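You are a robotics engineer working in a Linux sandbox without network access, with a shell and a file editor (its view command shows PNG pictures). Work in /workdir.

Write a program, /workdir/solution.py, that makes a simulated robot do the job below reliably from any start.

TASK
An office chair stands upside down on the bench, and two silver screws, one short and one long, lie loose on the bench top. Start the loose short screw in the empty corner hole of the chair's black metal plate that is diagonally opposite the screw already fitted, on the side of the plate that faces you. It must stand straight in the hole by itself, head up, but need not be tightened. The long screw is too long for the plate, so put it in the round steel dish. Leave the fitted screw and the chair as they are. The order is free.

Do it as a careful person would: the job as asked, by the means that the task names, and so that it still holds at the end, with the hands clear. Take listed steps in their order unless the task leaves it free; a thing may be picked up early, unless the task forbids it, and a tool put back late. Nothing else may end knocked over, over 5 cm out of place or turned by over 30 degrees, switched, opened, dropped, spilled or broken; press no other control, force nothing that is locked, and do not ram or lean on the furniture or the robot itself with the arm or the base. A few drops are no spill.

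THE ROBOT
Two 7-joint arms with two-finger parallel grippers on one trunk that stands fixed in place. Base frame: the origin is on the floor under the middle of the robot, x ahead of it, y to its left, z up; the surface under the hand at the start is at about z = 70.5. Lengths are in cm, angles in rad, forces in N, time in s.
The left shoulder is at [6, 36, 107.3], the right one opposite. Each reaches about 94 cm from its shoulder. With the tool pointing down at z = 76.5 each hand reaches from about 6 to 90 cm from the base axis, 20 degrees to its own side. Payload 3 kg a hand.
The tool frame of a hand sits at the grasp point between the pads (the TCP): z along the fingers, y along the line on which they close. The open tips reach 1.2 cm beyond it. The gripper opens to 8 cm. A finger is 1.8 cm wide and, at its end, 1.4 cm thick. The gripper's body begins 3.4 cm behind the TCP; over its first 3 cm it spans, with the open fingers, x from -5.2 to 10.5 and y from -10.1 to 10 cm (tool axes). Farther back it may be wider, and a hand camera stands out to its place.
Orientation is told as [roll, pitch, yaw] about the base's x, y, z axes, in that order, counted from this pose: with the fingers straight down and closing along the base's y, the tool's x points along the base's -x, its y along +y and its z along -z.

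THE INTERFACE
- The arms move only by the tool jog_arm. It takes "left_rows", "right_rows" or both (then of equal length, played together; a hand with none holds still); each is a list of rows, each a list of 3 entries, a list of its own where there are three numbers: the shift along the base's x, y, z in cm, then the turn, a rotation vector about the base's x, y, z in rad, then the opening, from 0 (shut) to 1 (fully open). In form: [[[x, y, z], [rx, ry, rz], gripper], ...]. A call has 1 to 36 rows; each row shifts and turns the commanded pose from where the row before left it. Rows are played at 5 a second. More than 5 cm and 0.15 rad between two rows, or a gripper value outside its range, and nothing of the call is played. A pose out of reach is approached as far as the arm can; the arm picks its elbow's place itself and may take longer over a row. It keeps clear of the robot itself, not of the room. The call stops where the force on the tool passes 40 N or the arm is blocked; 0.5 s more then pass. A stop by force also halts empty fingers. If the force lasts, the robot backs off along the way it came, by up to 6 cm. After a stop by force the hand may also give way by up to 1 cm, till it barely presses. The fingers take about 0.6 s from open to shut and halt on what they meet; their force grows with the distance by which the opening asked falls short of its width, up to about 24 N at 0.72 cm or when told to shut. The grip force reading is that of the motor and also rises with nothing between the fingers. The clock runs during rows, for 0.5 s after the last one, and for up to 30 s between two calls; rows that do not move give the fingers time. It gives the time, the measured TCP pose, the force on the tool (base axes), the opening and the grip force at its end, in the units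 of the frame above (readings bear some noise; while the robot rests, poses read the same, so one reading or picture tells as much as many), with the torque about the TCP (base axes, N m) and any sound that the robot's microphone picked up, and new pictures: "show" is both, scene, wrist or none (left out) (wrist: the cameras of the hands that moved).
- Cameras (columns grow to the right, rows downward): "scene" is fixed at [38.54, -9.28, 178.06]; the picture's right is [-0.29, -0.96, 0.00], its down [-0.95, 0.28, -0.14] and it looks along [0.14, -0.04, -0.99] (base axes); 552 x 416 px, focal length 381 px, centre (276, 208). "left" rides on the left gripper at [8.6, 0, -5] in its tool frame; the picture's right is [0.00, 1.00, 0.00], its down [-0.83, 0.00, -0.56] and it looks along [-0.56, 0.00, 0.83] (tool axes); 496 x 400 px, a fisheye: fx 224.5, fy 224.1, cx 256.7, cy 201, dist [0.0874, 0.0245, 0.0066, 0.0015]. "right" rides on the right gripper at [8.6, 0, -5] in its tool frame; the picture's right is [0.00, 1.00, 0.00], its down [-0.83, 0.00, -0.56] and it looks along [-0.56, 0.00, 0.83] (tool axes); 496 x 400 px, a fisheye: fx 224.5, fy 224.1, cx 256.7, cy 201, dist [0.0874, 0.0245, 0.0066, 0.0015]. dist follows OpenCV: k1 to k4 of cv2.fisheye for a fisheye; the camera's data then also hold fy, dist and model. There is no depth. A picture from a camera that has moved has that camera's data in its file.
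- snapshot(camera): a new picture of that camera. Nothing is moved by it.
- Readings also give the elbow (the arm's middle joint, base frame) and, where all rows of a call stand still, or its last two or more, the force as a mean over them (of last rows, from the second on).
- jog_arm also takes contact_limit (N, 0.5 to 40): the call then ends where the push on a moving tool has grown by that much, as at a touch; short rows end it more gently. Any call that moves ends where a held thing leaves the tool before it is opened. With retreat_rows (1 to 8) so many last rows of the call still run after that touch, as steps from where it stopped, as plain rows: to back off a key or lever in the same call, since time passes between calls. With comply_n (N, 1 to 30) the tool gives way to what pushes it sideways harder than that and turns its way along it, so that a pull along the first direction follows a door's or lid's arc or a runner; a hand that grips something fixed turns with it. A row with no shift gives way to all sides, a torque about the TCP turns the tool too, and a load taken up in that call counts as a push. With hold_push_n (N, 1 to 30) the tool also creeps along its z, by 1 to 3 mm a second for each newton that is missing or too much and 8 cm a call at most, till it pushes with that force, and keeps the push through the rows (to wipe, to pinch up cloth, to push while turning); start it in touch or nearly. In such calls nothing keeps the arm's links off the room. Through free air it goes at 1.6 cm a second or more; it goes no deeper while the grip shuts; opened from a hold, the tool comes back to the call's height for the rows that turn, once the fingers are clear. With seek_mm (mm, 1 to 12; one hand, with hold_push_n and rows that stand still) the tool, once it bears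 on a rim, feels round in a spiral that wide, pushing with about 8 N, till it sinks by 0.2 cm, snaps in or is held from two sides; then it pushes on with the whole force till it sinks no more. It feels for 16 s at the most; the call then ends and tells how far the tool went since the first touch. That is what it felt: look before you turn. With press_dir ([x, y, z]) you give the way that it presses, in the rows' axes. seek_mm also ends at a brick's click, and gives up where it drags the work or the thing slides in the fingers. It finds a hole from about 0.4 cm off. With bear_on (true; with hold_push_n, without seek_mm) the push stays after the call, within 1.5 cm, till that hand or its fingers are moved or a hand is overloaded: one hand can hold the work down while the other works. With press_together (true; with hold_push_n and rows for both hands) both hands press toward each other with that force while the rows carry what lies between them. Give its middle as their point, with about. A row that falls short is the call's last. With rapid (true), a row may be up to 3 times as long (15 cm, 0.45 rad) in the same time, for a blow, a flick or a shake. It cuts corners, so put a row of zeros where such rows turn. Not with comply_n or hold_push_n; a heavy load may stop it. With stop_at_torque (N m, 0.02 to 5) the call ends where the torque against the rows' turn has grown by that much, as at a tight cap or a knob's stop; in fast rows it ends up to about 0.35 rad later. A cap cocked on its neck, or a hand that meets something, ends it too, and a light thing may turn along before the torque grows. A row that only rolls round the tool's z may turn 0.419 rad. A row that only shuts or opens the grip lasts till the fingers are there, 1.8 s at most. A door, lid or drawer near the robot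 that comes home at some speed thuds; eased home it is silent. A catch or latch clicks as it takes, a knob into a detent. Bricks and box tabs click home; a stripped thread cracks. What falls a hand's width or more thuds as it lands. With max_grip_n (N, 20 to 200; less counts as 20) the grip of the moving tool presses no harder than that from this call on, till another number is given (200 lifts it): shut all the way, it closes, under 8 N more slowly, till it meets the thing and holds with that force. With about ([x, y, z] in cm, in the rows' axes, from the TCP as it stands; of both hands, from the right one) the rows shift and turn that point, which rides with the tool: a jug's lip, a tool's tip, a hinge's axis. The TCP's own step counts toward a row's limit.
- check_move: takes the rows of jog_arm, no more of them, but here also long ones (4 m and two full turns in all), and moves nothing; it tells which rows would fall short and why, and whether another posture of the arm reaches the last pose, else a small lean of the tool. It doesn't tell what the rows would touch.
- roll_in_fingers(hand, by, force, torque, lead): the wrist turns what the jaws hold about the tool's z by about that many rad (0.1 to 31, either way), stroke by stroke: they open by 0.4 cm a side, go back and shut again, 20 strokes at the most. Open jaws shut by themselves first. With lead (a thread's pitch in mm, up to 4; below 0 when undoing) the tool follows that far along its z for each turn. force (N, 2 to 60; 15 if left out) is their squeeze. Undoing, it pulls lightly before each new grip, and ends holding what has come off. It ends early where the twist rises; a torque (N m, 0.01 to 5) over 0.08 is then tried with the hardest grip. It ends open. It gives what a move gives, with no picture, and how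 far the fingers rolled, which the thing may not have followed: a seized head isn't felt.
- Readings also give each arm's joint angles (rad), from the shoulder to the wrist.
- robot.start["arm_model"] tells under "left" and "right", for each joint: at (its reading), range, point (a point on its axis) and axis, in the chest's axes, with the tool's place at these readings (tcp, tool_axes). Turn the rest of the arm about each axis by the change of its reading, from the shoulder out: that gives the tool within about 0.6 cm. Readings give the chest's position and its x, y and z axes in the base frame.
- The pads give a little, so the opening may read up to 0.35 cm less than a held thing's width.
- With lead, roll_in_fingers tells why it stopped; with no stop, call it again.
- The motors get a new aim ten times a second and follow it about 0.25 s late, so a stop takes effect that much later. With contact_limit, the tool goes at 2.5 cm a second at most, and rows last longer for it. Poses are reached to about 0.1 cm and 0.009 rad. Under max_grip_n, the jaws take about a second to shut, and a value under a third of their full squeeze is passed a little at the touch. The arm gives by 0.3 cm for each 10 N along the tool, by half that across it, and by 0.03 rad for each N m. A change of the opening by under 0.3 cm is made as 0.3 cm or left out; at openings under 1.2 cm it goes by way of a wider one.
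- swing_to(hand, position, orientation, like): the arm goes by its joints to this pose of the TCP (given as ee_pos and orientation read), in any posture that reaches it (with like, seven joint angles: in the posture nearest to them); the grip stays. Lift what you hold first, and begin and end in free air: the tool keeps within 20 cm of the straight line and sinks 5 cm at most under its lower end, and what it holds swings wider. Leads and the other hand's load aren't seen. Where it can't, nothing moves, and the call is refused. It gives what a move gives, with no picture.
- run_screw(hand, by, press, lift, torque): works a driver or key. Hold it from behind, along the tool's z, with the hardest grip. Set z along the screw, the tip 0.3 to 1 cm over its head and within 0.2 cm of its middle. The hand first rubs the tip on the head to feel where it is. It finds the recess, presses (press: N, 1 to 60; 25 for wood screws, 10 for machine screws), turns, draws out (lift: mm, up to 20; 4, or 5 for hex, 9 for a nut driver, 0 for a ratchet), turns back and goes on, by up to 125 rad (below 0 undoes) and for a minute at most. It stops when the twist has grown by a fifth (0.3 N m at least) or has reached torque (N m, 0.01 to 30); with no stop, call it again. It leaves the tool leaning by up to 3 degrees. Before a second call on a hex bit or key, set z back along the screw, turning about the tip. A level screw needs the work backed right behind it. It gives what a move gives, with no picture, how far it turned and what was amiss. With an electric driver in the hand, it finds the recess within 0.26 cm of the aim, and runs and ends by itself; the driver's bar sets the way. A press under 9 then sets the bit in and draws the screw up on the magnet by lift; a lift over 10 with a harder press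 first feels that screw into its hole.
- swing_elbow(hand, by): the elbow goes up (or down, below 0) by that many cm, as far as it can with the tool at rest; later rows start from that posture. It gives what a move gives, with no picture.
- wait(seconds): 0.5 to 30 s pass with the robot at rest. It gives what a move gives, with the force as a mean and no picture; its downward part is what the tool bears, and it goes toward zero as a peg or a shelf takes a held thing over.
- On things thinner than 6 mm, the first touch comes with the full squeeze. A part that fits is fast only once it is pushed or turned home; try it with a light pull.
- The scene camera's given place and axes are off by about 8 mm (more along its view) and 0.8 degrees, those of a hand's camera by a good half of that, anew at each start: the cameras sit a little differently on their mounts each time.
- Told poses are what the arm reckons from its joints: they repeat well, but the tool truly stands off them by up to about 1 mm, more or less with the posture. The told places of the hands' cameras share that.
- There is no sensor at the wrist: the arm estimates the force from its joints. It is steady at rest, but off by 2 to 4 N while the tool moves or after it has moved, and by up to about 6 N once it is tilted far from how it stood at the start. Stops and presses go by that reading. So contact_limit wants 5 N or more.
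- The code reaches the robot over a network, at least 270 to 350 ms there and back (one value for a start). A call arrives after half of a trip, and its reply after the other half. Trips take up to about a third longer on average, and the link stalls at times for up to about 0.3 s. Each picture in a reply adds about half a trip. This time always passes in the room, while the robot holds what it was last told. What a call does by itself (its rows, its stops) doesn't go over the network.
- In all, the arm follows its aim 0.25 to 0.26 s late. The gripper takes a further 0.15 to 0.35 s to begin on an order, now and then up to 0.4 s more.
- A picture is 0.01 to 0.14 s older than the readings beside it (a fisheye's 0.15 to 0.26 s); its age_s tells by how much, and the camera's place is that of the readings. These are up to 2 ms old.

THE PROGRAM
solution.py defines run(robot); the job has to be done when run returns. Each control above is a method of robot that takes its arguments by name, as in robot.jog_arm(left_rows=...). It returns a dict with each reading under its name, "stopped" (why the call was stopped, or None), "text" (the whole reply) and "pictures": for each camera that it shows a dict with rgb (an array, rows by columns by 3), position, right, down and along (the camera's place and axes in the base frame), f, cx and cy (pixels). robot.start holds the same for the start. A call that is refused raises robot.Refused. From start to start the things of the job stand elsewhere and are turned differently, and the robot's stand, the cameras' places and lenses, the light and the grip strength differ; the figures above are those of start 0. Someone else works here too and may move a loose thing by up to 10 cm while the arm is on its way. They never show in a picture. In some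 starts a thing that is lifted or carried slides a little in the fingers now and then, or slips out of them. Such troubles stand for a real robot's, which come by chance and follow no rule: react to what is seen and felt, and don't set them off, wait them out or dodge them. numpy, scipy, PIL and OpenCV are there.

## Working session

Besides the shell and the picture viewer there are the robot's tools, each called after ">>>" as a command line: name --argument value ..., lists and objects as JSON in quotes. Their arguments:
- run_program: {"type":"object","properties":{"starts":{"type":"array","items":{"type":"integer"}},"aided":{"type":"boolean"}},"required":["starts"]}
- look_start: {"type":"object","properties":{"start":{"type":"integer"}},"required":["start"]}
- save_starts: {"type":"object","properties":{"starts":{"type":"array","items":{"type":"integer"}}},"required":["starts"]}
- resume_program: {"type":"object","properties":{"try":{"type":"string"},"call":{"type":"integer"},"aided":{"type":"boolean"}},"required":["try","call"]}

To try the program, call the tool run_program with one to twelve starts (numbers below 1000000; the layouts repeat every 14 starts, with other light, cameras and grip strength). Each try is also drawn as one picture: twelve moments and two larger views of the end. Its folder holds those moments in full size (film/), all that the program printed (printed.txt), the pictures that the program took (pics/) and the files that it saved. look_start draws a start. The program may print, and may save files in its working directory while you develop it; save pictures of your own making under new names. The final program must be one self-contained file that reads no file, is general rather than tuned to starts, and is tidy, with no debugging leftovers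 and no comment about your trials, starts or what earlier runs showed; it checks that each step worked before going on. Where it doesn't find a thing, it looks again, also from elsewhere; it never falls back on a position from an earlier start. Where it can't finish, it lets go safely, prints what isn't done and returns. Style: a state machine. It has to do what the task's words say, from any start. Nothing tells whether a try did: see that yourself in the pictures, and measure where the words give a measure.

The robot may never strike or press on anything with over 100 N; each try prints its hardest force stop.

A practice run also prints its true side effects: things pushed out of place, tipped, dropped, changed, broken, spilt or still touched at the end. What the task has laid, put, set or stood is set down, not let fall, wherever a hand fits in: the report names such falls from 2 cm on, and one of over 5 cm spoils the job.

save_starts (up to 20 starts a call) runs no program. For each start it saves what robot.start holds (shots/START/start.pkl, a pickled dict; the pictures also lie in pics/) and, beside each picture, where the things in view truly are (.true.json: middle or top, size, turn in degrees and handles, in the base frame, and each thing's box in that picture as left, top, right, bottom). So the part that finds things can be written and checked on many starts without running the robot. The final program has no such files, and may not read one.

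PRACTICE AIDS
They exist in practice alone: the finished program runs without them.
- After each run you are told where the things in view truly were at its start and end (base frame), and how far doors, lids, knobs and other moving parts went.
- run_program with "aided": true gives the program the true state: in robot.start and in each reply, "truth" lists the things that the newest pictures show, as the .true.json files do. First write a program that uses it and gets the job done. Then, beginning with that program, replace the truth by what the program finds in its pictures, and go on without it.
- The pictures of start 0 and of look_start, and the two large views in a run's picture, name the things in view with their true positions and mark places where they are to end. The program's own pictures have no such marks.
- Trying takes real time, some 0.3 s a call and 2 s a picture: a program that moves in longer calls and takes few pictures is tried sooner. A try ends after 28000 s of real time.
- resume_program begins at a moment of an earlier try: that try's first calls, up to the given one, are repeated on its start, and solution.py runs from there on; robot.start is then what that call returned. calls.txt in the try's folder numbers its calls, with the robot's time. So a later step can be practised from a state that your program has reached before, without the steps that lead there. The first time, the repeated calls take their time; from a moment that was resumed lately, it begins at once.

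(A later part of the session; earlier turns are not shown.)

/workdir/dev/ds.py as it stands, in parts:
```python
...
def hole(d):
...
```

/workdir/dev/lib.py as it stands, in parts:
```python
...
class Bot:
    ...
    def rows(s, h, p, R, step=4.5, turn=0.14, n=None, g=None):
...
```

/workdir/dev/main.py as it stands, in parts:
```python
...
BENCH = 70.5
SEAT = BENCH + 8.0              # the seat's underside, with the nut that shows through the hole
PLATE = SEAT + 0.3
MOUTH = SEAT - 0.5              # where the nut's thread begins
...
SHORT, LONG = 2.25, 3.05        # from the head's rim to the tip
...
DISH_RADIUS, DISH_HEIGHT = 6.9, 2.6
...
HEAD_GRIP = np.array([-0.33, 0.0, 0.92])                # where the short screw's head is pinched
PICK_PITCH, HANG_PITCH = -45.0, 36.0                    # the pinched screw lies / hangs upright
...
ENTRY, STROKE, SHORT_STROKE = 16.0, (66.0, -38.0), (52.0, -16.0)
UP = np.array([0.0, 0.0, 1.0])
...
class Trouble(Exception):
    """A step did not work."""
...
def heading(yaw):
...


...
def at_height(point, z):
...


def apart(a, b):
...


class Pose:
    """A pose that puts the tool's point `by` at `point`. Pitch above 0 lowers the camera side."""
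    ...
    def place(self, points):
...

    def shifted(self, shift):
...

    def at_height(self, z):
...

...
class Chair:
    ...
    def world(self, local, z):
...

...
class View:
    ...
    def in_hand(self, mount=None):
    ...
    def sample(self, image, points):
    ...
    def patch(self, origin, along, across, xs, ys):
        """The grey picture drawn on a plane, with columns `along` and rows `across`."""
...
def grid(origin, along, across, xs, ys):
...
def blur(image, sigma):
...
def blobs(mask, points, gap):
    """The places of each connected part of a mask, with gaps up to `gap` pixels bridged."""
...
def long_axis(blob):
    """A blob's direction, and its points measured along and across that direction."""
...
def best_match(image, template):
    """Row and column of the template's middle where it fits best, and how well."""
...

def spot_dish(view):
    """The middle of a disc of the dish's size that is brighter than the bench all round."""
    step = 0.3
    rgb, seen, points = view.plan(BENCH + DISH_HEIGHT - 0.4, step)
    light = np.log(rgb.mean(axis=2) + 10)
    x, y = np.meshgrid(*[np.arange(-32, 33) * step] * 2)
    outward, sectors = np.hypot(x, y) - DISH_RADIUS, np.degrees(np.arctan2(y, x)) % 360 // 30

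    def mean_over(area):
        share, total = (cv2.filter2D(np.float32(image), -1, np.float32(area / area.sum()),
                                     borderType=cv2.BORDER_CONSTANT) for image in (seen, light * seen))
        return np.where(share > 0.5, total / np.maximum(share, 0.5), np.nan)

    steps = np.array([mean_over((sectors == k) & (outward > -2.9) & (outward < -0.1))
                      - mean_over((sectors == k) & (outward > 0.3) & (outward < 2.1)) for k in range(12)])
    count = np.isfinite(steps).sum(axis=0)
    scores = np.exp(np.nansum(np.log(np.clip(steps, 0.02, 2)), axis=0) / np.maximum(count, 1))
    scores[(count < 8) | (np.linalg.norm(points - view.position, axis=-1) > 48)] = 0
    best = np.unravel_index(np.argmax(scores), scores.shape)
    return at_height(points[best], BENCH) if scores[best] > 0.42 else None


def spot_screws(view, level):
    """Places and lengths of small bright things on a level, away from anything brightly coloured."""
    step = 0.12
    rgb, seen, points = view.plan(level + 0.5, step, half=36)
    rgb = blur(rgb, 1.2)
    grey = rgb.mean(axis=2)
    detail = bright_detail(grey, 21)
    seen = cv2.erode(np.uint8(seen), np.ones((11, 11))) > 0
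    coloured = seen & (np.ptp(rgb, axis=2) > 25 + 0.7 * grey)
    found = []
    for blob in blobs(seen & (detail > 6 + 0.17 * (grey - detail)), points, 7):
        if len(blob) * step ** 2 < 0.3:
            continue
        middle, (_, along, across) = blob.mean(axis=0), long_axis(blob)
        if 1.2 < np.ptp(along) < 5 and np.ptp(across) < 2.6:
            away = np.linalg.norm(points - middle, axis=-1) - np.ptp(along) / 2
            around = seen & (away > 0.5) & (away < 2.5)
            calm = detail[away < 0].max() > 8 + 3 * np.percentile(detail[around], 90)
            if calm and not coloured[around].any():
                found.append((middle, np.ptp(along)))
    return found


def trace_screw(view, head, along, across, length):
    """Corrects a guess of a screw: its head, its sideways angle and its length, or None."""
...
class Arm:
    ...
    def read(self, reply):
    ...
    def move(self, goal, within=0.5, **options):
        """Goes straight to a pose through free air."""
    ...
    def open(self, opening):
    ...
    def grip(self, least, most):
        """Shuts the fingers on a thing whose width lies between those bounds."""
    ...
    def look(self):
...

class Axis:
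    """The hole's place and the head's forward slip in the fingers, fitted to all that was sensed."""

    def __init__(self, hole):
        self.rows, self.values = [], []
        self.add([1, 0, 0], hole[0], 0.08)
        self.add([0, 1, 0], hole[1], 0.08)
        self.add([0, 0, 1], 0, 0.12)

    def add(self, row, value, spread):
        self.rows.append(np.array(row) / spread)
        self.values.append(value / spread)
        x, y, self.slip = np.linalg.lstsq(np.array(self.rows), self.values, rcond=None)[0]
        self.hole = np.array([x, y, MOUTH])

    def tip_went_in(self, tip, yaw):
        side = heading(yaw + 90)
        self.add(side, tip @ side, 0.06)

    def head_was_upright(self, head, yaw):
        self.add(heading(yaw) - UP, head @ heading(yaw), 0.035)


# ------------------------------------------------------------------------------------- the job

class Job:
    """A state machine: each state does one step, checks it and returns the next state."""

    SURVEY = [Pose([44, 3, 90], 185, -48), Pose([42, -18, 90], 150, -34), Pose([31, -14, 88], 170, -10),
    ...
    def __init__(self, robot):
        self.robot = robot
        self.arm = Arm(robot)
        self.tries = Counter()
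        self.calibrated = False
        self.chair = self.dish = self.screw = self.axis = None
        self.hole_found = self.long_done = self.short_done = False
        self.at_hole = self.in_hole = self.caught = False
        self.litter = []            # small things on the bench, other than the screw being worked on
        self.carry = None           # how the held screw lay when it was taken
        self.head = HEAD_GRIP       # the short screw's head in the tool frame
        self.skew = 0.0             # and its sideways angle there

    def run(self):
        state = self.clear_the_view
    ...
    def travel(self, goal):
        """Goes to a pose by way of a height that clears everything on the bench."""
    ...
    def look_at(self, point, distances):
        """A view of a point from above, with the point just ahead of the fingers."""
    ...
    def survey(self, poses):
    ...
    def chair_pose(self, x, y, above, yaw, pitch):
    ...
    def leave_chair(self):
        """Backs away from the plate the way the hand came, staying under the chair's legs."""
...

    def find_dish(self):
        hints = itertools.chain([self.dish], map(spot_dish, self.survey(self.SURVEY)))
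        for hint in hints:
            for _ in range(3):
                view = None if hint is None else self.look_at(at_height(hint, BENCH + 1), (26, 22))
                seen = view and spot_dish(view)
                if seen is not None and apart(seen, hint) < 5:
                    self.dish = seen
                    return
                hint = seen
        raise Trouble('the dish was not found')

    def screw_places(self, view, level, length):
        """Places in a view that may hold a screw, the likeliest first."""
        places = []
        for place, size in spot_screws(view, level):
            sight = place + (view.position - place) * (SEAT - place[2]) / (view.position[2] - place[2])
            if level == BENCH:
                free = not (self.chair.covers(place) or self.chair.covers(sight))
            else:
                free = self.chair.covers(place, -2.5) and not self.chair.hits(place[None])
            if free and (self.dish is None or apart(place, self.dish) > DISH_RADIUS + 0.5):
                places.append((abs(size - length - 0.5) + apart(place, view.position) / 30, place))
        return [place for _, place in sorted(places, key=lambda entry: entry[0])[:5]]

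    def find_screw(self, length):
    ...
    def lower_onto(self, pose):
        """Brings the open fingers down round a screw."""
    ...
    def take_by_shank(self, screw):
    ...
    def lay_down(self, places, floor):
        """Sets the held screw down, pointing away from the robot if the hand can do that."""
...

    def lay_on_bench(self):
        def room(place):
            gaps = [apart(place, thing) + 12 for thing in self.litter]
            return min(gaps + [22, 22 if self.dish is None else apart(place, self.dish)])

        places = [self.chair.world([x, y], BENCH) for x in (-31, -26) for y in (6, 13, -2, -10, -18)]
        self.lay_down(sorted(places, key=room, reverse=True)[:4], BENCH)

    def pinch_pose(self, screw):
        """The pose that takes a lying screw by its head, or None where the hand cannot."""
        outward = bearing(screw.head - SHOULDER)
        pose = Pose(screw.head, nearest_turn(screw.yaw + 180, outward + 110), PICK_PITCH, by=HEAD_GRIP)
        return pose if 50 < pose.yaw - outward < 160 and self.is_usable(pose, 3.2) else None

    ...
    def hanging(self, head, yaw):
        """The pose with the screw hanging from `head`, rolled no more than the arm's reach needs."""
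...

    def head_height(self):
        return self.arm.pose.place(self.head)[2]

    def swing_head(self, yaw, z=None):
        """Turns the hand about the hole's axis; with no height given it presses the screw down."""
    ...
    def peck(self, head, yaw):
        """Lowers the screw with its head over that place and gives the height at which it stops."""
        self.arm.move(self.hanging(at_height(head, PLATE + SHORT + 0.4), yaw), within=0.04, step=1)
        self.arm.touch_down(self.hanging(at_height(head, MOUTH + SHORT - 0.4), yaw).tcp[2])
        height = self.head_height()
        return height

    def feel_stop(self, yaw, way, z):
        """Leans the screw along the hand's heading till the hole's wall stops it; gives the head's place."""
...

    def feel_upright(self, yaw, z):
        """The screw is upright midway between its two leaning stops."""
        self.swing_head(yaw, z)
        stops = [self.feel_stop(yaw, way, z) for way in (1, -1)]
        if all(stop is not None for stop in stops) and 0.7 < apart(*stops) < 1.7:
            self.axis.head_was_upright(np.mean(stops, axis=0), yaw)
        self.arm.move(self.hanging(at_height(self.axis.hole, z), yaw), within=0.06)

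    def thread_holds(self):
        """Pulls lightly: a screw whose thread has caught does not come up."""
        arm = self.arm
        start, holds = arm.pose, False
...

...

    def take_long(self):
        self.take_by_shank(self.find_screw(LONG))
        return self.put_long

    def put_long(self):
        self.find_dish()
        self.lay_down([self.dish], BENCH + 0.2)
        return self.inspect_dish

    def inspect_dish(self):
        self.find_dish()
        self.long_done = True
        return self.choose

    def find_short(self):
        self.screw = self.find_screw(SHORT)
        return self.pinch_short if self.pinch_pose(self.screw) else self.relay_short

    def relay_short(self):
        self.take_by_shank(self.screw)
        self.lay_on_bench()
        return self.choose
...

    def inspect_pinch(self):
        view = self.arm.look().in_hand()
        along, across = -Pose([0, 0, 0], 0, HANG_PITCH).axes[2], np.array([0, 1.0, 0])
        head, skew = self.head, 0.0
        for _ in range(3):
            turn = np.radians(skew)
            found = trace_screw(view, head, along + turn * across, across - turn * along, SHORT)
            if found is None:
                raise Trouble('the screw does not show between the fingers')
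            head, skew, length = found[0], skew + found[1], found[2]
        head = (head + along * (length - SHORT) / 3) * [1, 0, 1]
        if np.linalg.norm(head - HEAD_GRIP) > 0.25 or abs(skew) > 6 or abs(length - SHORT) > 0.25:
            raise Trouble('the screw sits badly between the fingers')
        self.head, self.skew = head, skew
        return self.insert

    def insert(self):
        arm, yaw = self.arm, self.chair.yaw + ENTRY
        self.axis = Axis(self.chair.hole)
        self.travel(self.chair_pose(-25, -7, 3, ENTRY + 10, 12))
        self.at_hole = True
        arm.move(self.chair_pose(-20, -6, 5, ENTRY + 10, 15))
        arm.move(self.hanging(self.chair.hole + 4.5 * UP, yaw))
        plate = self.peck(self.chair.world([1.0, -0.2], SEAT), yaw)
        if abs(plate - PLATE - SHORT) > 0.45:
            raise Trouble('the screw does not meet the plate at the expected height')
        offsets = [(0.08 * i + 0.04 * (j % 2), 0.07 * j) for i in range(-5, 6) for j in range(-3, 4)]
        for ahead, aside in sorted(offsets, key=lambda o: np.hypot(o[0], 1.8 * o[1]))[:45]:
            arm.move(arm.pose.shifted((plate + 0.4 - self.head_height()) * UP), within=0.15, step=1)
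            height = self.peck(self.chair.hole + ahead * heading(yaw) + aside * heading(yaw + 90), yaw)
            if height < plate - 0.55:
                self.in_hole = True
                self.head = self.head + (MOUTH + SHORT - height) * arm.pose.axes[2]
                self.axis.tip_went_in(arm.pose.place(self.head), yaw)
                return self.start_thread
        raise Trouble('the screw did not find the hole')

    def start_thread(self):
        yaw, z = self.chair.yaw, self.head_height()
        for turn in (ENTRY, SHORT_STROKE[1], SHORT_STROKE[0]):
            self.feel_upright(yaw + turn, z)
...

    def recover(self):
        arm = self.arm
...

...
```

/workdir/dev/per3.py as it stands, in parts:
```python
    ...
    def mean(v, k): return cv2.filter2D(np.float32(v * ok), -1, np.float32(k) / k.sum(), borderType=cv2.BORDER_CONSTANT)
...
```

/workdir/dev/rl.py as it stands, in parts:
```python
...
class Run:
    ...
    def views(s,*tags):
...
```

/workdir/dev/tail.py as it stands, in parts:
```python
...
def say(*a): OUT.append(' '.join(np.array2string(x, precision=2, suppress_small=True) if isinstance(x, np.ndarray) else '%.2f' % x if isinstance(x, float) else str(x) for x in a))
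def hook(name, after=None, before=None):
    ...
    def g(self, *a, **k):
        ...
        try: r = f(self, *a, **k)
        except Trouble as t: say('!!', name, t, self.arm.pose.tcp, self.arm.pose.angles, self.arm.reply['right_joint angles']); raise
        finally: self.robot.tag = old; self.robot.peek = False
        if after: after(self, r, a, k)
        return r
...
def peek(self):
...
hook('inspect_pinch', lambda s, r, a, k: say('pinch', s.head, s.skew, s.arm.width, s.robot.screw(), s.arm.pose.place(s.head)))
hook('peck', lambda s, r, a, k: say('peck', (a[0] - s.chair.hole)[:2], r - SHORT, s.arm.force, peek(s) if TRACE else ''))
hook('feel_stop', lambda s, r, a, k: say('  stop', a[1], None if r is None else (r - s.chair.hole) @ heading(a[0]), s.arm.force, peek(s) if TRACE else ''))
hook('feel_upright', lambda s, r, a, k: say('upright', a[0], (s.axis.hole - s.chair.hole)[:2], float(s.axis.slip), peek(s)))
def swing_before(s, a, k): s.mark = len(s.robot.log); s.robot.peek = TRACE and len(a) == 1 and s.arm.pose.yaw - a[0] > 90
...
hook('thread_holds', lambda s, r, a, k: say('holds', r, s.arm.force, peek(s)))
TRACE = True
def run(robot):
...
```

```bash
cd /workdir && python - <<'E'
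s=open('dev/main.py').read()
def rep(a,b):
    global s
    assert s.count(a)==1,(s.count(a),a)
    s=s.replace(a,b)
def between(a,b,new):
    global s
    i=s.index(a); j=s.index(b,i)
    s=s[:i]+new+s[j:]

rep('''def spot_dish(view):''','''def spot_head(view, chair):
    """The middle of a screw's head that stands over the hole or leans beside it."""
    step = 0.03
    xs = np.arange(-2.0, 2.0, step)
    origin = at_height(chair.hole, MOUTH + SHORT)
    image = np.log(np.maximum(view.patch(origin, *chair.axes, xs, xs), 0) + 20)
    disc = blur(np.hypot(*np.meshgrid(*[np.arange(-30, 31) * step] * 2)) < 0.57, 2)
    row, column, score = best_match(blur(image, 2), disc)
    return chair.world(xs[0] + step * np.array([column, row]), origin[2]) if score > 0.68 else None


def spot_dish(view):''')
rep('''def spot_screws(view, level):''','''def spot_screw_in_dish(view, dish):
    """Whether a streak of a screw's size, darker or brighter than the steel, lies on the dish's floor."""
    step = 0.06
    xs = np.arange(-DISH_RADIUS, DISH_RADIUS, step)
    points = grid(at_height(dish, BENCH + 0.6), [1, 0, 0], [0, 1, 0], xs, xs)
    image = np.uint8(np.clip(view.sample(view.grey, points), 0, 255))
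    floor = cv2.medianBlur(image, 41).astype(float)
    marked = blur(abs(image - floor), 1.5) > 6 + 0.06 * floor
    marked &= np.linalg.norm((points - dish)[..., :2], axis=-1) < DISH_RADIUS - 2.3
    return any(1.8 < np.ptp(long_axis(blob)[1]) < 4.8
               for blob in blobs(marked, points, 9) if len(blob) * step ** 2 > 0.4)


def spot_screws(view, level):''')

between('class Axis:','# ------------------------------------------------------------------------------------- the job','''class Axis:
    """The hole's place and the head's forward slip in the fingers, fitted to all that was sensed."""

    def __init__(self, hole, slip_spread):
        self.rows, self.values = [], []
        self.add([1, 0, 0], hole[0], 0.08)
        self.add([0, 1, 0], hole[1], 0.08)
        self.add([0, 0, 1], 0, slip_spread)

    def add(self, row, value, spread):
        self.rows.append(np.array(row) / spread)
        self.values.append(value / spread)
        x, y, self.slip = np.linalg.lstsq(np.array(self.rows), self.values, rcond=None)[0]
        self.hole = np.array([x, y, MOUTH])

    def tip_went_in(self, tip, yaw):
        side = heading(yaw + 90)
        self.add(side, tip @ side, 0.06)

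    def head_was_upright(self, head, yaw):
        self.add(heading(yaw) - UP, head @ heading(yaw), 0.035)

    def vary(self, amount, yaw):
        """Moves hole and slip together, the one way that leaning the screw cannot tell."""
        self.hole, self.slip = self.hole + amount * heading(yaw), self.slip + amount


''')

rep('''        self.skew = 0.0             # and its sideways angle there
''','''        self.skew = 0.0             # and its sideways angle there
        self.leaning = None         # where its head was seen while it stood loose in the hole
''')

between('    def find_dish(self):','    def screw_places','''    def find_dish(self):
        """Finds the dish, first where it was last seen, and gives a close view of it."""
        hints = itertools.chain([self.dish], map(spot_dish, self.survey(self.SURVEY)))
        for hint in hints:
            for _ in range(3):
                view = None if hint is None else self.look_at(at_height(hint, BENCH + 1), (22, 26, 19))
                seen = view and spot_dish(view)
                if seen is not None and apart(seen, hint) < 3:
                    self.dish = seen
                    return view
                hint = seen
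        raise Trouble('the dish was not found')

''')

between('    def lay_on_bench(self):','    def pinch_pose','''    def lay_on_bench(self):
        def is_free(place):
            return (all(apart(place, thing) > 7 for thing in self.litter)
                    and (self.dish is None or apart(place, self.dish) > DISH_RADIUS + 9))

        places = [self.chair.world([x, y], BENCH) for y in (8, 15, 1, 22, -6) for x in (-30, -25)]
        self.lay_down([place for place in places if is_free(place)][:4] or places, BENCH)

''')

rep('''        height = self.head_height()
        return height
''','''        return self.head_height()

    def note_tip_on_thread(self):
        """With the tip resting on the thread, the head's height tells where it sits in the fingers."""
        self.head = self.head + (MOUTH + SHORT - self.head_height()) * self.arm.pose.axes[2]
''')

between('    def feel_upright(self','    def thread_holds','''    def feel_upright(self, z):
        """The screw is upright midway between its two leaning stops."""
        felt = 0
        for turn in (ENTRY, -ENTRY, 0, ENTRY):
            yaw = self.chair.yaw + turn
            self.swing_head(yaw, z)
            stops = [self.feel_stop(yaw, way, z) for way in (1, -1)]
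            if all(stop is not None for stop in stops) and 0.75 < apart(*stops) < 1.25:
                self.axis.head_was_upright(np.mean(stops, axis=0), yaw)
                felt += 1
            self.arm.move(self.hanging(at_height(self.axis.hole, z), yaw), within=0.06)
            if felt == 2:
                break

''')

between('    def take_long(self):','    def find_short(self):','''    def take_long(self):
        self.find_dish()
        self.take_by_shank(self.find_screw(LONG))
        return self.put_long

    def put_long(self):
        self.find_dish()
        self.lay_down([self.dish], BENCH + 0.2)
        return self.inspect_dish

    def inspect_dish(self):
        self.arm.open(8.0)
        self.long_done = spot_screw_in_dish(self.find_dish(), self.dish)
        if not self.long_done:
            closer = self.look_at(at_height(self.dish, BENCH + 1), (16, 18, 28))
            self.long_done = bool(closer) and spot_screw_in_dish(closer, self.dish)
        if not self.long_done:
            raise Trouble('no screw shows in the dish')
        return self.choose

''')

between('    def inspect_pinch(self):','    def recover(self):','''    def inspect_pinch(self):
        view = self.arm.look().in_hand()
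        along, across = -Pose([0, 0, 0], 0, HANG_PITCH).axes[2], np.array([0, 1.0, 0])
        head, skew = self.head, 0.0
        for _ in range(3):
            turn = np.radians(skew)
            found = trace_screw(view, head, along + turn * across, across - turn * along, SHORT)
            if found is None:
                raise Trouble('the screw does not show between the fingers')
            head, skew = found[0] + along * (found[2] - SHORT), skew + found[1]
        if np.linalg.norm(head - HEAD_GRIP) > 0.3 or abs(skew) > 6:
            raise Trouble('the screw sits badly between the fingers')
        self.head, self.skew = head * [1, 0, 1], skew
        return self.insert

    def insert(self):
        arm, yaw = self.arm, self.chair.yaw + ENTRY
        self.axis = Axis(self.chair.hole, 0.12)
        self.hang_over(self.chair.hole + 4.5 * UP)
        plate = self.peck(self.chair.world([1.0, -0.2], SEAT), yaw)
        if abs(plate - PLATE - SHORT) > 0.5:
            raise Trouble('the screw does not meet the plate at the expected height')
        offsets = [(0.08 * i + 0.04 * (j % 2), 0.07 * j) for i in range(-5, 6) for j in range(-3, 4)]
        for ahead, aside in sorted(offsets, key=lambda o: np.hypot(o[0], 1.8 * o[1]))[:45]:
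            arm.move(arm.pose.shifted((plate + 0.4 - self.head_height()) * UP), within=0.15, step=1)
            height = self.peck(self.chair.hole + ahead * heading(yaw) + aside * heading(yaw + 90), yaw)
            if height < plate - 0.55:
                self.in_hole = True
                self.axis.tip_went_in(arm.pose.place(self.head), yaw)
                return self.start_thread
        raise Trouble('the screw did not find the hole')

    def start_thread(self):
        yaw, z = self.chair.yaw, MOUTH + SHORT
        for variation in (0, 0.09, -0.09):
            self.note_tip_on_thread()
            self.feel_upright(z)
            self.axis.vary(variation, yaw)
            self.swing_head(yaw + STROKE[0], z)
            self.swing_head(yaw + STROKE[0], z)
            self.swing_head(yaw + STROKE[1])
            if self.thread_holds():
                return self.screw_in
        self.in_hole = False
        raise Trouble('the thread did not catch')

    def screw_in(self):
        arm, yaw, self.skew = self.arm, self.chair.yaw, 0.0
        for stroke in range(6):
            z = MOUTH + SHORT - 0.02 * stroke
            arm.open(1.9)
            self.swing_head(yaw + SHORT_STROKE[0], z)
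            arm.move(self.hanging(at_height(self.axis.hole, z), yaw + SHORT_STROKE[0]), within=0.05)
            arm.grip(0.9, 1.5)
            self.swing_head(yaw + SHORT_STROKE[1])
        self.caught = self.thread_holds()
        arm.open(2.2)
        self.leave_chair()
        return self.inspect_hole

    def inspect_hole(self):
        self.arm.open(8.0)
        self.travel(self.chair_pose(-25, -2, 4, 168, -45))
        self.at_hole = True
        for x, y, yaw in ((-2.8, 0.5, 168), (-2.2, 0.2, 178), (-3.8, -0.8, 160)):
            self.arm.move(self.chair_pose(x, y, 4.5, yaw, -45))
            head = spot_head(self.arm.look(), self.chair)
            if head is not None:
                break
        self.leave_chair()
        if self.caught and head is not None and apart(head, self.chair.hole) < 0.3:
            self.short_done = True
            return self.choose
        self.leaning = self.chair.hole if head is None else head
        return self.regrip

    def regrip(self):
        """Takes the screw that stands in the hole; the shutting fingers set it upright sideways."""
        arm, yaw = self.arm, self.chair.yaw + ENTRY
        self.head, self.skew, self.axis = HEAD_GRIP, 0.0, Axis(self.chair.hole, 0.2)
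        ahead = heading(yaw) * ((self.leaning - self.chair.hole) @ heading(yaw))
        pose = self.hanging(at_height(self.chair.hole + ahead, MOUTH + SHORT), yaw)
        arm.open(3.2)
        self.hang_over(self.chair.hole + 4.5 * UP)
        self.lower_onto(pose)
        self.in_hole = self.caught = False
        arm.grip(0.9, 1.5)
        self.in_hole = True
        return self.screw_in if self.thread_holds() else self.start_thread

''')

rep('''    def head_height(self):''','''    def hang_over(self, head):
        """Comes in under the chair's legs and turns the hand till the screw hangs from `head`."""
        self.travel(self.chair_pose(-25, -7, 3, ENTRY + 10, 12))
        self.at_hole = True
        self.arm.move(self.chair_pose(-20, -6, 5, ENTRY + 10, 15))
        self.arm.move(self.hanging(head, self.chair.yaw + ENTRY))

    def head_height(self):''')
open('dev/main.py','w').write(s)

t=open('dev/tail.py').read()
t=t.replace("say('upright', a[0], (s.axis","say('upright', (s.axis")
t=t.replace("r - SHORT, s.arm.force, peek(s) if TRACE else ''","r - SHORT, s.arm.force, peek(s) if TRACE > 1 else ''").replace("s.arm.force, peek(s) if TRACE else ''))\nhook('feel_upright'","s.arm.force, peek(s) if TRACE > 1 else ''))\nhook('feel_upright'")
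t=t.replace("TRACE = True","hook('inspect_hole', lambda s, r, a, k: say('inspected', s.short_done, s.leaning))\nhook('inspect_dish', lambda s, r, a, k: say('in dish', s.long_done))\nTRACE = 1")
t=t.replace("except Trouble as t: say('!!', name, t, self.arm.pose.tcp, self.arm.pose.angles, self.arm.reply['right_joint angles']); raise","except Trouble as t:\n            if not hasattr(t, 'said'): t.said = 1; say('!!', name, t, 'call', self.robot.n, self.arm.pose.tcp, self.arm.pose.angles, self.arm.reply['right_joint angles'])\n            raise")
open('dev/tail.py','w').write(t)
E
cd dev && cat > t4.py <<'E'
from rl import *
R=Run('037'); ch=M.Chair([80.49,-8.93,0],11.86)
bm=M.best_match
def spy(*a):
    r=bm(*a); print('score %.2f'%r[2],end=' '); return r
M.best_match=spy
for v in R.views('inspect_hole','find_hole'):
    if M.apart(v.pose.tcp,ch.hole)<6: print(v.tag,M.spot_head(v,ch))
for v in R.views('find_dish'): print(v.i,M.spot_screw_in_dish(v,np.array([35.4,-20.5,70.5])))
E
python t4.py; cd ..; cat dev/main.py dev/tail.py > solution.py; python -m pyflakes dev/main.py 2>&1 | head
```

```text
score 0.49 find_hole None
score 0.60 find_hole None
score 0.83 inspect_hole [80.49 -8.97 80.25]
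score 0.68 inspect_hole None
47 False
49 False
52 False
54 False
66 True
python3.13: No module named pyflakes
```

>>> run_program --starts '[0,1,6,11,5,4]' --aided true

```text
start 0: the program ran to its end; ended at 519 s after 318 calls; force stops 0; side effects: none; picture: runs/039_start0/film.png
truly, at the start (base frame, cm): short screw middle [53.9, 3.6, 71.0], turned -90.0 degrees; near right plate hole top [85.5, 1.1, 78.0], turned -90.0 degrees; long screw middle [53.5, 17.6, 71.0], turned -90.0 degrees; screw dish middle [36.5, -28.1, 71.8], turned 105.0 degrees; castor middle [63.0, 8.6, 116.7], turned -90.0 degrees; castor socket middle [85.7, -16.7, 113.5], turned to 0.0 degrees (shut 0.0, open 360.0); gas lift middle [92.9, 12.5, 106.1], slid to -0.0 (shut -10.0, open 0.0); stubby screwdriver middle [57.7, -35.9, 72.1], turned 87.0 degrees; five-star base middle [92.9, 12.5, 112.1], turned to -0.0 degrees (shut 0.0, open 360.0); tilt housing middle [93.1, 11.8, 84.0], turned to -0.0 degrees (shut 0.0, open 12.0); red screwdriver middle [88.8, 29.0, 80.0], turned -175.0 degrees; tilt mechanism middle [92.8, 13.1, 80.3], turned -78.0 degrees; tension knob middle [94.5, 5.2, 85.2], turned to 360.0 degrees (shut 0.0, open 1440.0); chair seat middle [94.4, 14.2, 74.5], turned -90.0 degrees; lint roller middle [68.5, -62.1, 73.1], turned -86.0 degrees
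truly, at the end (base frame, cm): short screw middle [85.5, 1.1, 79.2], turned 105.0 degrees; near right plate hole top [85.5, 1.1, 78.0], turned -90.0 degrees; long screw middle [36.6, -27.9, 71.4], turned -119.0 degrees; screw dish middle [36.5, -28.1, 71.8], turned 105.0 degrees; stubby screwdriver middle [57.7, -35.9, 72.1], turned 87.0 degrees
truly, parts that move: castor socket turns from 0 (shut) to 360 (open) degrees: 0 at the start, 0 to 0 on the way, -0 at the end; gas lift slides from -100 (shut) to 0 (open) mm: -0 at the start, -0.4 to -0 on the way, -0.4 at the end; five-star base turns from 0 (shut) to 360 (open) degrees: -0 at the start, -0 to -0 on the way, -0 at the end; tilt housing turns from 0 (shut) to 12 (open) degrees: -0 at the start, -0 to -0 on the way, -0 at the end; tension knob turns from 0 (shut) to 1440 (open) degrees: 360 at the start, 360 to 360 on the way, 360 at the end; height lever turns from 0 (shut) to 12 (open) degrees: -0 at the start, -0 to -0 on the way, -0 at the end
 [0 lines]

start 1: the program ran to its end; ended at 1226 s after 676 calls; force stops 1, the hardest at 48 N; side effects: none; picture: runs/039_start1/film.png
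truly, at the start (base frame, cm): short screw middle [48.9, 3.6, 71.0], turned -90.0 degrees; near right plate hole top [80.5, 1.1, 78.0], turned -90.0 degrees; long screw middle [48.5, 17.6, 71.0], turned -90.0 degrees; screw dish middle [33.6, -27.8, 71.8], turned -72.0 degrees; castor socket middle [80.7, -16.7, 113.5], turned to 0.0 degrees (shut 0.0, open 360.0); castor middle [58.0, 8.6, 116.7], turned -90.0 degrees; gas lift middle [87.9, 12.5, 106.1], slid to -0.0 (shut -10.0, open 0.0); five-star base middle [87.9, 12.5, 112.1], turned to -0.0 degrees (shut 0.0, open 360.0); stubby screwdriver middle [52.7, -35.9, 72.1], turned 87.0 degrees; tilt housing middle [88.1, 11.8, 84.0], turned to -0.0 degrees (shut 0.0, open 12.0); tension knob middle [89.5, 5.2, 85.2], turned to 360.0 degrees (shut 0.0, open 1440.0); tilt mechanism middle [87.8, 13.1, 80.3], turned -78.0 degrees
truly, at the end (base frame, cm): short screw middle [79.7, 0.8, 79.1], turned 85.0 degrees; near right plate hole top [80.5, 1.1, 78.0], turned -90.0 degrees; long screw middle [33.4, -27.8, 71.4], turned 45.0 degrees; screw dish middle [33.6, -27.8, 71.8], turned -72.0 degrees; stubby screwdriver middle [52.7, -35.9, 72.1], turned 87.0 degrees; castor middle [58.0, 8.6, 116.6], turned -90.0 degrees
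truly, parts that move: castor socket turns from 0 (shut) to 360 (open) degrees: 0 at the start, 0 to 0 on the way, -0 at the end; gas lift slides from -100 (shut) to 0 (open) mm: -0 at the start, -0.5 to -0 on the way, -0.5 at the end; five-star base turns from 0 (shut) to 360 (open) degrees: -0 at the start, -0 to -0 on the way, -0 at the end; tilt housing turns from 0 (shut) to 12 (open) degrees: -0 at the start, -0 to -0 on the way, -0 at the end; tension knob turns from 0 (shut) to 1440 (open) degrees: 360 at the start, 360 to 360 on the way, 360 at the end; height lever turns from 0 (shut) to 12 (open) degrees: -0 at the start, -0 to -0 on the way, -0 at the end; sticky roll turns from 0 (shut) to 360 (open) degrees: 0 at the start, 0 to 0 on the way, 0 at the end
relay_short: the hand cannot get at the screw | find_short: the short screw was not found | Not done: the short screw is not started in its hole. [11 lines]

start 6: the program ran to its end; ended at 641 s after 300 calls; force stops 0; side effects: none; picture: runs/039_start6/film.png
truly, at the start (base frame, cm): short screw middle [48.9, -1.4, 71.0], turned -90.0 degrees; near right plate hole top [80.4, -3.9, 78.0], turned -90.0 degrees; long screw middle [48.5, 12.6, 71.0], turned -90.0 degrees; screw dish middle [30.0, -10.2, 71.8], turned 164.0 degrees; castor middle [58.0, 3.6, 116.7], turned -90.0 degrees; stubby screwdriver middle [52.7, -40.9, 72.1], turned 87.0 degrees
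truly, at the end (base frame, cm): short screw middle [49.0, -2.0, 71.0], turned -88.0 degrees; near right plate hole top [80.4, -3.9, 78.0], turned -90.0 degrees; long screw middle [30.2, -10.4, 71.4], turned 67.0 degrees; screw dish middle [30.0, -10.2, 71.8], turned 164.0 degrees; stubby screwdriver middle [52.7, -40.9, 72.1], turned 87.0 degrees; castor middle [58.0, 3.6, 116.7], turned -90.0 degrees
truly, parts that move: tilt housing turns from 0 (shut) to 12 (open) degrees: -0 at the start, -0 to -0 on the way, -0 at the end; tension knob turns from 0 (shut) to 1440 (open) degrees: 360 at the start, 360 to 360 on the way, 360 at the end; gas lift slides from -100 (shut) to 0 (open) mm: -0 at the start, -0 to -0 on the way, -0 at the end; height lever turns from 0 (shut) to 12 (open) degrees: -0 at the start, -0 to -0 on the way, -0 at the end; five-star base turns from 0 (shut) to 360 (open) degrees: -0 at the start, -0 to -0 on the way, -0 at the end
Not done: the short screw is not started in its hole. [1 lines]

start 11: the program ran to its end; ended at 4692 s after 3086 calls; force stops 0; side effects: none; picture: runs/039_start11/film.png
truly, at the start (base frame, cm): short screw middle [53.9, 3.6, 71.0], turned -90.0 degrees; near right plate hole top [85.5, 1.1, 78.0], turned -90.0 degrees; long screw middle [53.5, 17.6, 71.0], turned -90.0 degrees; screw dish middle [69.8, -21.9, 71.8], turned 83.0 degrees; castor middle [63.0, 8.6, 116.7], turned -90.0 degrees; castor socket middle [85.7, -16.7, 113.5], turned to 0.0 degrees (shut 0.0, open 360.0); stubby screwdriver middle [57.7, -35.9, 72.1], turned 87.0 degrees; castor middle [81.7, 38.5, 116.7], turned -90.0 degrees; tension knob middle [94.5, 5.2, 85.2], turned to 360.0 degrees (shut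 0.0, open 1440.0)
truly, at the end (base frame, cm): short screw middle [55.7, 2.3, 71.0], turned -82.0 degrees; near right plate hole top [85.5, 1.1, 78.0], turned -90.0 degrees; long screw middle [70.3, -22.2, 71.4], turned -121.0 degrees; screw dish middle [69.8, -21.9, 71.8], turned 83.0 degrees; stubby screwdriver middle [57.7, -35.9, 72.1], turned 87.0 degrees
truly, parts that move: castor socket turns from 0 (shut) to 360 (open) degrees: 0 at the start, 0 to 0 on the way, -0 at the end; tension knob turns from 0 (shut) to 1440 (open) degrees: 360 at the start, 360 to 360 on the way, 360 at the end; tilt housing turns from 0 (shut) to 12 (open) degrees: -0 at the start, -0 to -0 on the way, -0 at the end; gas lift slides from -100 (shut) to 0 (open) mm: -0 at the start, -6.4 to -0 on the way, -6.4 at the end; height lever turns from 0 (shut) to 12 (open) degrees: -0 at the start, -0 to -0 on the way, -0 at the end; five-star base turns from 0 (shut) to 360 (open) degrees: -0 at the start, -0 to -0 on the way, 0 at the end
start_thread: the thread did not catch | start_thread: the thread did not catch | Not done: the short screw is not started in its hole. [11 lines]

start 5: the program ran to its end; ended at 1536 s after 963 calls; force stops 0; side effects: none; picture: runs/039_start5/film.png
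truly, at the start (base frame, cm): short screw middle [48.9, 8.6, 71.0], turned -90.0 degrees; near right plate hole top [80.5, 6.1, 78.0], turned -90.0 degrees; long screw middle [48.5, 22.6, 71.0], turned -90.0 degrees; screw dish middle [38.8, -26.8, 71.8], turned 44.0 degrees; castor middle [58.0, 13.6, 116.7], turned -90.0 degrees; castor socket middle [80.7, -11.7, 113.5], turned to 0.0 degrees (shut 0.0, open 360.0); gas lift middle [87.9, 17.5, 106.1], slid to -0.0 (shut -10.0, open 0.0); five-star base middle [87.9, 17.5, 112.1], turned to -0.0 degrees (shut 0.0, open 360.0); stubby screwdriver middle [52.7, -30.9, 72.1], turned 87.0 degrees; tilt housing middle [88.1, 16.8, 84.0], turned to -0.0 degrees (shut 0.0, open 12.0); red screwdriver middle [83.8, 34.0, 80.0], turned -175.0 degrees; tilt mechanism middle [87.8, 18.1, 80.3], turned -78.0 degrees; tension knob middle [89.5, 10.2, 85.2], turned to 360.0 degrees (shut 0.0, open 1440.0); chair seat middle [89.4, 19.2, 74.5], turned -90.0 degrees; height lever middle [96.9, 21.9, 84.5], turned to -0.0 degrees (shut 0.0, open 12.0)
truly, at the end (base frame, cm): short screw middle [80.5, 6.1, 79.2], turned 70.0 degrees; near right plate hole top [80.5, 6.1, 78.0], turned -90.0 degrees; long screw middle [38.8, -26.6, 71.4], turned 17.0 degrees; screw dish middle [38.8, -26.8, 71.8], turned 44.0 degrees; stubby screwdriver middle [52.7, -30.9, 72.1], turned 87.0 degrees
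truly, parts that move: castor socket turns from 0 (shut) to 360 (open) degrees: 0 at the start, 0 to 0 on the way, -0 at the end; gas lift slides from -100 (shut) to 0 (open) mm: -0 at the start, -1 to -0 on the way, -1 at the end; five-star base turns from 0 (shut) to 360 (open) degrees: -0 at the start, -0 to -0 on the way, -0 at the end; tilt housing turns from 0 (shut) to 12 (open) degrees: -0 at the start, -0 to -0 on the way, -0 at the end; tension knob turns from 0 (shut) to 1440 (open) degrees: 360 at the start, 360 to 360 on the way, 360 at the end; height lever turns from 0 (shut) to 12 (open) degrees: -0 at the start, -0 to -0 on the way, -0 at the end; sticky roll turns from 0 (shut) to 360 (open) degrees: 0 at the start, 0 to 0 on the way, 0 at the end
start_thread: the thread did not catch [1 lines]

start 4: the program ran to its end; ended at 556 s after 333 calls; force stops 0; side effects: none; picture: runs/039_start4/film.png
truly, at the start (base frame, cm): short screw middle [53.9, -6.4, 71.0], turned -90.0 degrees; near right plate hole top [85.4, -8.9, 78.0], turned -90.0 degrees; long screw middle [53.5, 7.6, 71.0], turned -90.0 degrees; screw dish middle [38.8, -27.3, 71.8], turned 58.0 degrees; castor middle [63.0, -1.4, 116.7], turned -90.0 degrees; stubby screwdriver middle [57.7, -45.9, 72.1], turned 87.0 degrees; castor socket middle [85.7, -26.7, 113.5], turned to 0.0 degrees (shut 0.0, open 360.0)
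truly, at the end (base frame, cm): short screw middle [85.5, -8.9, 79.2], turned 101.0 degrees; near right plate hole top [85.5, -8.9, 78.0], turned -90.0 degrees; long screw middle [38.9, -27.3, 71.4], turned -119.0 degrees; screw dish middle [38.8, -27.3, 71.8], turned 58.0 degrees; stubby screwdriver middle [57.7, -45.9, 72.1], turned 87.0 degrees; castor middle [63.0, -1.4, 116.6], turned -90.0 degrees
truly, parts that move: castor socket turns from 0 (shut) to 360 (open) degrees: 0 at the start, 0 to 0 on the way, -0 at the end; tension knob turns from 0 (shut) to 1440 (open) degrees: 360 at the start, 360 to 360 on the way, 360 at the end; tilt housing turns from 0 (shut) to 12 (open) degrees: -0 at the start, -0 to -0 on the way, -0 at the end; gas lift slides from -100 (shut) to 0 (open) mm: -0 at the start, -0.6 to -0 on the way, -0.6 at the end; height lever turns from 0 (shut) to 12 (open) degrees: -0 at the start, -0 to -0 on the way, -0 at the end; five-star base turns from 0 (shut) to 360 (open) degrees: -0 at the start, -0 to -0 on the way, -0 at the end
 [0 lines]
```

```bash
cd /workdir; for s in 0 4; do echo == $s; grep -v '^##' runs/039_start$s/out.txt | cut -c1-200; done; echo == 6; grep -v '^##' runs/039_start6/out.txt | cut -c1-200 | head -24
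```

```text
== 0
hole [85.46  1.06 78.5 ] 11.87 [ 8.85  0.49 -5.43]
dish [ 36.51 -28.03  70.5 ]
screw [52.19 18.16 71.15] 337.50 3.05 70.50
dish [ 36.61 -28.01  70.5 ]
dish [ 36.33 -27.85  70.5 ]
in dish True
screw [53.07  4.06 71.15] 330.79 2.25 70.50
pinch [-0.36 -0.    0.89] -0.18 1.16 ([53.9, 3.6, 75.0], -91.0, 81) [53.05  4.15 75.17]
peck [1.02 0.01] 79.01 [-0.1 -3.1  0.2] 
peck [0. 0.] 78.20 [-0.4 -1.2 -0.7] 
  stop 1 0.46 [-5.6 -5.8  3.2] 
  stop -1 -0.11 [ 4.7 -1.3  2.8] 
  stop 1 0.51 [-5.4 -3.4  0.5] 
  stop -1 -0.47 [ 8.5  1.7 -1.4] 
  stop 1 0.49 [-3.6 -2.6  1.7] 
  stop -1 -0.47 [ 5.4 -1.4 -1.5] 
upright [ 0.01 -0.01] -0.01 ([85.5, 1.1, 79.3], 174.0, 1)
stroke z 80.00 [(-121, 1), (-130, 1), (-141, 1), (-151, 0), (-162, 0), (-172, 1), (179, 1), (167, 1), (157, 2), (147, 1), (136, 1)]
holds True [ 1.   2.8 -7. ] ([85.4, 1.1, 79.3], 136.0, 1)
holds True [ 0.8  2.4 -7.9] ([85.5, 1.1, 79.2], 105.0, 1)
inspected True None
== 4
hole [85.47 -8.92 78.5 ] 11.89 [ 7.94  0.39 -4.68]
dish [ 38.84 -27.39  70.5 ]
screw [52.32  8.15 71.15] 337.85 3.05 70.50
dish [ 38.86 -27.36  70.5 ]
dish [ 38.88 -27.25  70.5 ]
in dish True
screw [53.15 -5.96 71.15] 332.70 2.25 70.50
pinch [-0.36 -0.    0.91] 0.81 1.15 ([53.9, -6.4, 75.0], -92.0, 81) [53.1  -5.87 75.14]
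peck [1.02 0.01] 78.78 [-0.3  1.7 -0.3] 
peck [0. 0.] 77.96 [ 1.3  3.5 -2.3] 
  stop 1 0.36 [-8.  -0.8  1. ] 
  stop -1 -0.28 [ 7.2  2.4 -1.4] 
  stop 1 0.37 [-6.4 -0.4  0. ] 
  stop -1 -0.54 [10.1  3.  -2.9] 
  stop 1 -0.00 [-9.2 -0.1  1.8] 
  stop -1 -0.51 [ 5.6  4.1 -5.5] 
  stop 1 0.10 [-7.6 -0.6 -1.2] 
  stop -1 -0.51 [ 5.1  4.  -3.3] 
upright [-0.02 -0.  ] 0.06 ([85.5, -8.9, 79.3], -170.0, 2)
stroke z 80.15 [(-120, 1), (-130, 4), (-142, 2), (-152, 2), (-162, 3), (-173, 3), (177, 3), (166, 3), (156, 3), (146, 0), (134, 1)]
holds True [  1.2  -1.3 -10.5] ([85.4, -8.9, 79.3], 136.0, 1)
holds True [ -1.5   0.6 -11.5] ([85.5, -8.9, 79.2], 101.0, 0)
inspected True None
== 6
hole [80.48 -3.92 78.5 ] 11.86 [ 8.54 -0.09 -5.17]
dish [ 30.13 -10.3   70.5 ]
screw [47.28 13.2  71.15] 335.53 3.05 70.50
dish [ 30.19 -10.37  70.5 ]
dish [ 30.17 -10.19  70.5 ]
in dish True
screw [48.16 -0.89 71.15] 328.22 2.25 70.50
screw [48.33 -1.56 71.15] 331.88 2.25 70.50
screw [48.34 -1.55 71.15] 330.86 2.25 70.50
screw [48.24 -1.66 71.15] 333.07 2.25 70.50
screw [48.33 -1.62 71.15] 333.83 2.25 70.50
screw [48.37 -1.56 71.15] 329.70 2.25 70.50
screw [48.34 -1.7  71.15] 335.42 2.25 70.50
screw [48.3  -1.45 71.15] 327.71 2.25 70.50
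screw [48.4  -1.63 71.15] 332.70 2.25 70.50
screw [48.47 -1.57 71.15] 329.48 2.25 70.50
```

```bash
cd /workdir && for s in 1 5; do echo == $s; grep -v '^##' runs/039_start$s/out.txt | cut -c1-200 | head -60; done
```

```text
== 1
hole [80.47  1.19 78.5 ] 11.90 [ 9.2  -0.33 -5.34]
dish [ 33.56 -27.65  70.5 ]
screw [47.2  18.27 71.15] 336.85 3.05 70.50
dish [ 33.55 -27.76  70.5 ]
dish [ 33.7  -27.52  70.5 ]
in dish True
screw [48.07  4.22 71.15] 329.91 2.25 70.50
pinch [-0.3  -0.    0.91] -0.88 1.16 ([48.9, 3.6, 75.0], -90.0, 81) [47.99  4.18 75.16]
peck [1.02 0.01] 78.83 [-0.6 -0.1  2.2] 
peck [0. 0.] 78.63 [ 0.4 -0.7  4.4] 
peck [-0.07 -0.04] 78.12 [1.4 1.  1.4] 
  stop 1 0.20 [-8.9 -4.3  4. ] 
  stop -1 -0.36 [5.1 1.8 0.1] 
  stop 1 0.53 [-6.2 -0.1  2.8] 
  stop -1 -0.46 [7.  2.6 0.2] 
  stop 1 0.65 [-7.5 -2.   2.5] 
  stop -1 -0.32 [7.3 1.5 2.4] 
upright [0.02 0.08] -0.07 ([80.5, 1.2, 79.3], 173.0, 3)
stroke z 80.29 [(-123, 7), (-133, 7), (-143, 6), (-153, 6), (-162, 5), (-172, 6), (177, 6), (166, 5), (156, 5), (146, 4), (136, 4)]
holds False [-1.6 -2.9  9.6] ([80.4, 1.4, 79.8], 136.0, 9)
  stop 1 None [-4.1 -0.8  0.5] 
  stop -1 -0.15 [4.9 2.6 1.4] 
  stop 1 None [-3.2 -0.3  1.8] 
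  stop -1 None [0.6 0.  1.4] 
!! feel_upright the arm did not reach its pose call 246 [79.74  1.45 81.74] [-4.13 35.93  0.79] [0.826, 1.122, -0.471, 1.286, 0.009, 0.297, 0.782]
inspected False [80.47  1.19 78.5 ]
!! regrip the fingers did not take the screw call 276 [79.72  0.85 80.83] [27.96 35.98  0.23] [0.41, 1.056, 0.059, 1.363, -0.093, 0.096, 0.026]
!! find_screw the short screw was not found call 332 [62.48 27.27 86.84] [171.16 -42.     0.04] [0.916, 1.164, 0.051, 0.874, -0.899, 0.93, -1.562]
screw [ 84.74 -53.88  71.15] 349.73 2.25 70.50
!! relay_short a move was stopped: stopped in row 2 (right hand): the force on the tool passed its limit at 48 N (the readings are from after the stop); the commanded pose is now the measured one call
screw [80.71  0.85 79.15] 176.56 2.25 78.50
!! relay_short the hand cannot get at the screw call 426 [75.99  2.73 83.02] [151.81 -41.88   0.09] [1.08, 1.164, -0.723, 1.3, -0.089, 0.574, -1.761]
screw [80.71  0.83 79.15] 176.33 2.25 78.50
!! relay_short the hand cannot get at the screw call 466 [75.97  2.75 82.94] [151.18 -41.88   0.09] [1.037, 1.136, -0.656, 1.292, -0.201, 0.592, -1.691]
!! find_screw the short screw was not found call 531 [63.58  8.96 86.85] [160.16 -42.23  -0.08] [1.419, 0.929, -0.801, 1.709, -0.202, 0.452, -1.681]
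screw [80.74  0.78 79.15] 174.74 2.25 78.50
!! relay_short the hand cannot get at the screw call 576 [76.05  2.75 83.01] [151.8  -42.23  -0.08] [1.052, 1.145, -0.679, 1.297, -0.173, 0.576, -1.71]
screw [80.72  0.77 79.15] 174.86 2.25 78.50
!! relay_short the hand cannot get at the screw call 621 [75.97  2.73 83.01] [151.85 -42.11   0.17] [1.058, 1.147, -0.688, 1.3, -0.161, 0.576, -1.721]
!! find_screw the short screw was not found call 672 [63.61  8.96 86.8 ] [160.47 -42.17  -0.3 ] [1.447, 0.953, -0.834, 1.714, -0.131, 0.435, -1.728]
== 5
hole [80.48  6.1  78.5 ] 11.85 [ 8.68 -0.81 -5.06]
dish [ 38.99 -26.79  70.5 ]
screw [47.27 23.22 71.15] 336.98 3.05 70.50
dish [ 38.8  -26.66  70.5 ]
dish [ 38.76 -26.64  70.5 ]
in dish True
screw [48.17  9.11 71.15] 329.32 2.25 70.50
pinch [-0.29 -0.    0.94] 0.59 1.14 ([48.9, 8.6, 74.9], -91.0, 81) [48.09  9.09 75.11]
peck [1.02 0.01] 79.17 [-0.7  0.3  1.1] 
peck [0. 0.] 79.14 [-0.3 -0.2  0.7] 
peck [-0.07 -0.04] 79.13 [ 0.8 -0.3  1.4] 
peck [0.07 0.04] 79.11 [-0.5 -0.6  1.9] 
peck [-0.   -0.08] 79.13 [ 0.2 -0.8  1.4] 
peck [-0.07  0.04] 79.16 [ 0.3 -0.7  1.4] 
peck [ 0.07 -0.04] 79.13 [ 0.1 -0.4  0.8] 
peck [0.   0.08] 79.15 [ 0.3 -0.3  0.8] 
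peck [-0.14 -0.07] 79.14 [-0.8  0.3  0.4] 
peck [0.14 0.07] 79.09 [-0.4 -0.8  2. ] 
peck [-0.07 -0.12] 79.12 [-0.1  0.2  1.6] 
peck [-0.14  0.01] 79.08 [-0.7 -1.   1.3] 
peck [ 0.14 -0.01] 79.08 [-0.4 -0.1  1.1] 
peck [0.07 0.12] 79.05 [-0.3  0.4  0.1] 
peck [-0.14 -0.16] 79.03 [-0.8 -0.4  0. ] 
peck [-0.21 -0.03] 79.00 [-0.4 -0.4  0.9] 
peck [0.21 0.03] 78.95 [-0.2 -0.6  0.4] 
peck [0.14 0.16] 78.89 [-0.3  0.   1.7] 
peck [-0.21 -0.11] 78.45 [-1.6  0.2  1.1] 
  stop 1 None [-1.7 -0.1  1.3] 
  stop -1 None [0.6 0.  0.7] 
  stop 1 None [-1.6 -0.3  0.6] 
  stop -1 None [-1.9 -0.8  0.7] 
  stop 1 None [-2.  -0.9  0. ] 
  stop -1 None [-0.2 -1.3  0.5] 
  stop 1 None [-0.8 -0.6  0.3] 
  stop -1 None [0.6 0.  0. ] 
upright [-0.01  0.01] 0.00 ([79.5, 5.5, 79.7], 179.0, 60)
stroke z 79.49 [(-132, 60), (-151, 70), (-172, 77), (169, 80), (157, 81), (139, 84), (130, 83), (121, 83), (111, 83), (90, 86), (81, 85)]
holds False [-0.6 -1.5  1.6] ([79.4, 6.6, 79.3], 82.0, 85)
  stop 1 None [-0.4 -0.4  3.7] 
  stop -1 None [-1.1  0.2  0.8] 
  stop 1 None [-3.7 -1.4  7.5] 
  stop -1 0.45 [  9.7 -22.7   9. ] 
  stop 1 None [-4.6 -1.7  7. ] 
  stop -1 None [-0.4 -1.   1. ] 
  stop 1 None [-2.1 -2.   3. ] 
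  stop -1 None [ 0.3 -1.  -0.1] 
upright [-0.01  0.01] 0.00 ([79.4, 5.7, 79.6], 148.0, 77)
stroke z 80.42 [(-163, 77), (-172, 77), (177, 77), (166, 78), (157, 77), (145, 78), (136, 77), (125, 78), (115, 77), (104, 77), (94, 78)]
holds False [-1.4  0.4  1.1] ([79.5, 6.8, 79.8], 94.0, 78)
  stop 1 None [-0.5 -0.9  0.3] 
  stop -1 None [-0.6 -0.5  0.3] 
  stop 1 None [-0.7 -0.2 -0.4] 
  stop -1 None [-0.8  0.1  1.6] 
  stop 1 None [-1.8 -0.2  2. ] 
  stop -1 None [-1.2 -0.6  0.6] 
  stop 1 None [-0.8 -0.2  0.1] 
  stop -1 None [-0.3 -0.1  0.9] 
upright [0.08 0.03] 0.09 ([79.5, 5.7, 79.6], 148.0, 76)
stroke z 80.16 [(-162, 76), (-172, 76), (177, 76), (166, 76), (157, 75), (145, 76), (135, 76), (125, 76), (114, 76), (104, 76), (94, 76)]
holds False [-1.3 -0.3  0.7] ([79.5, 6.7, 79.7], 94.0, 76)
```

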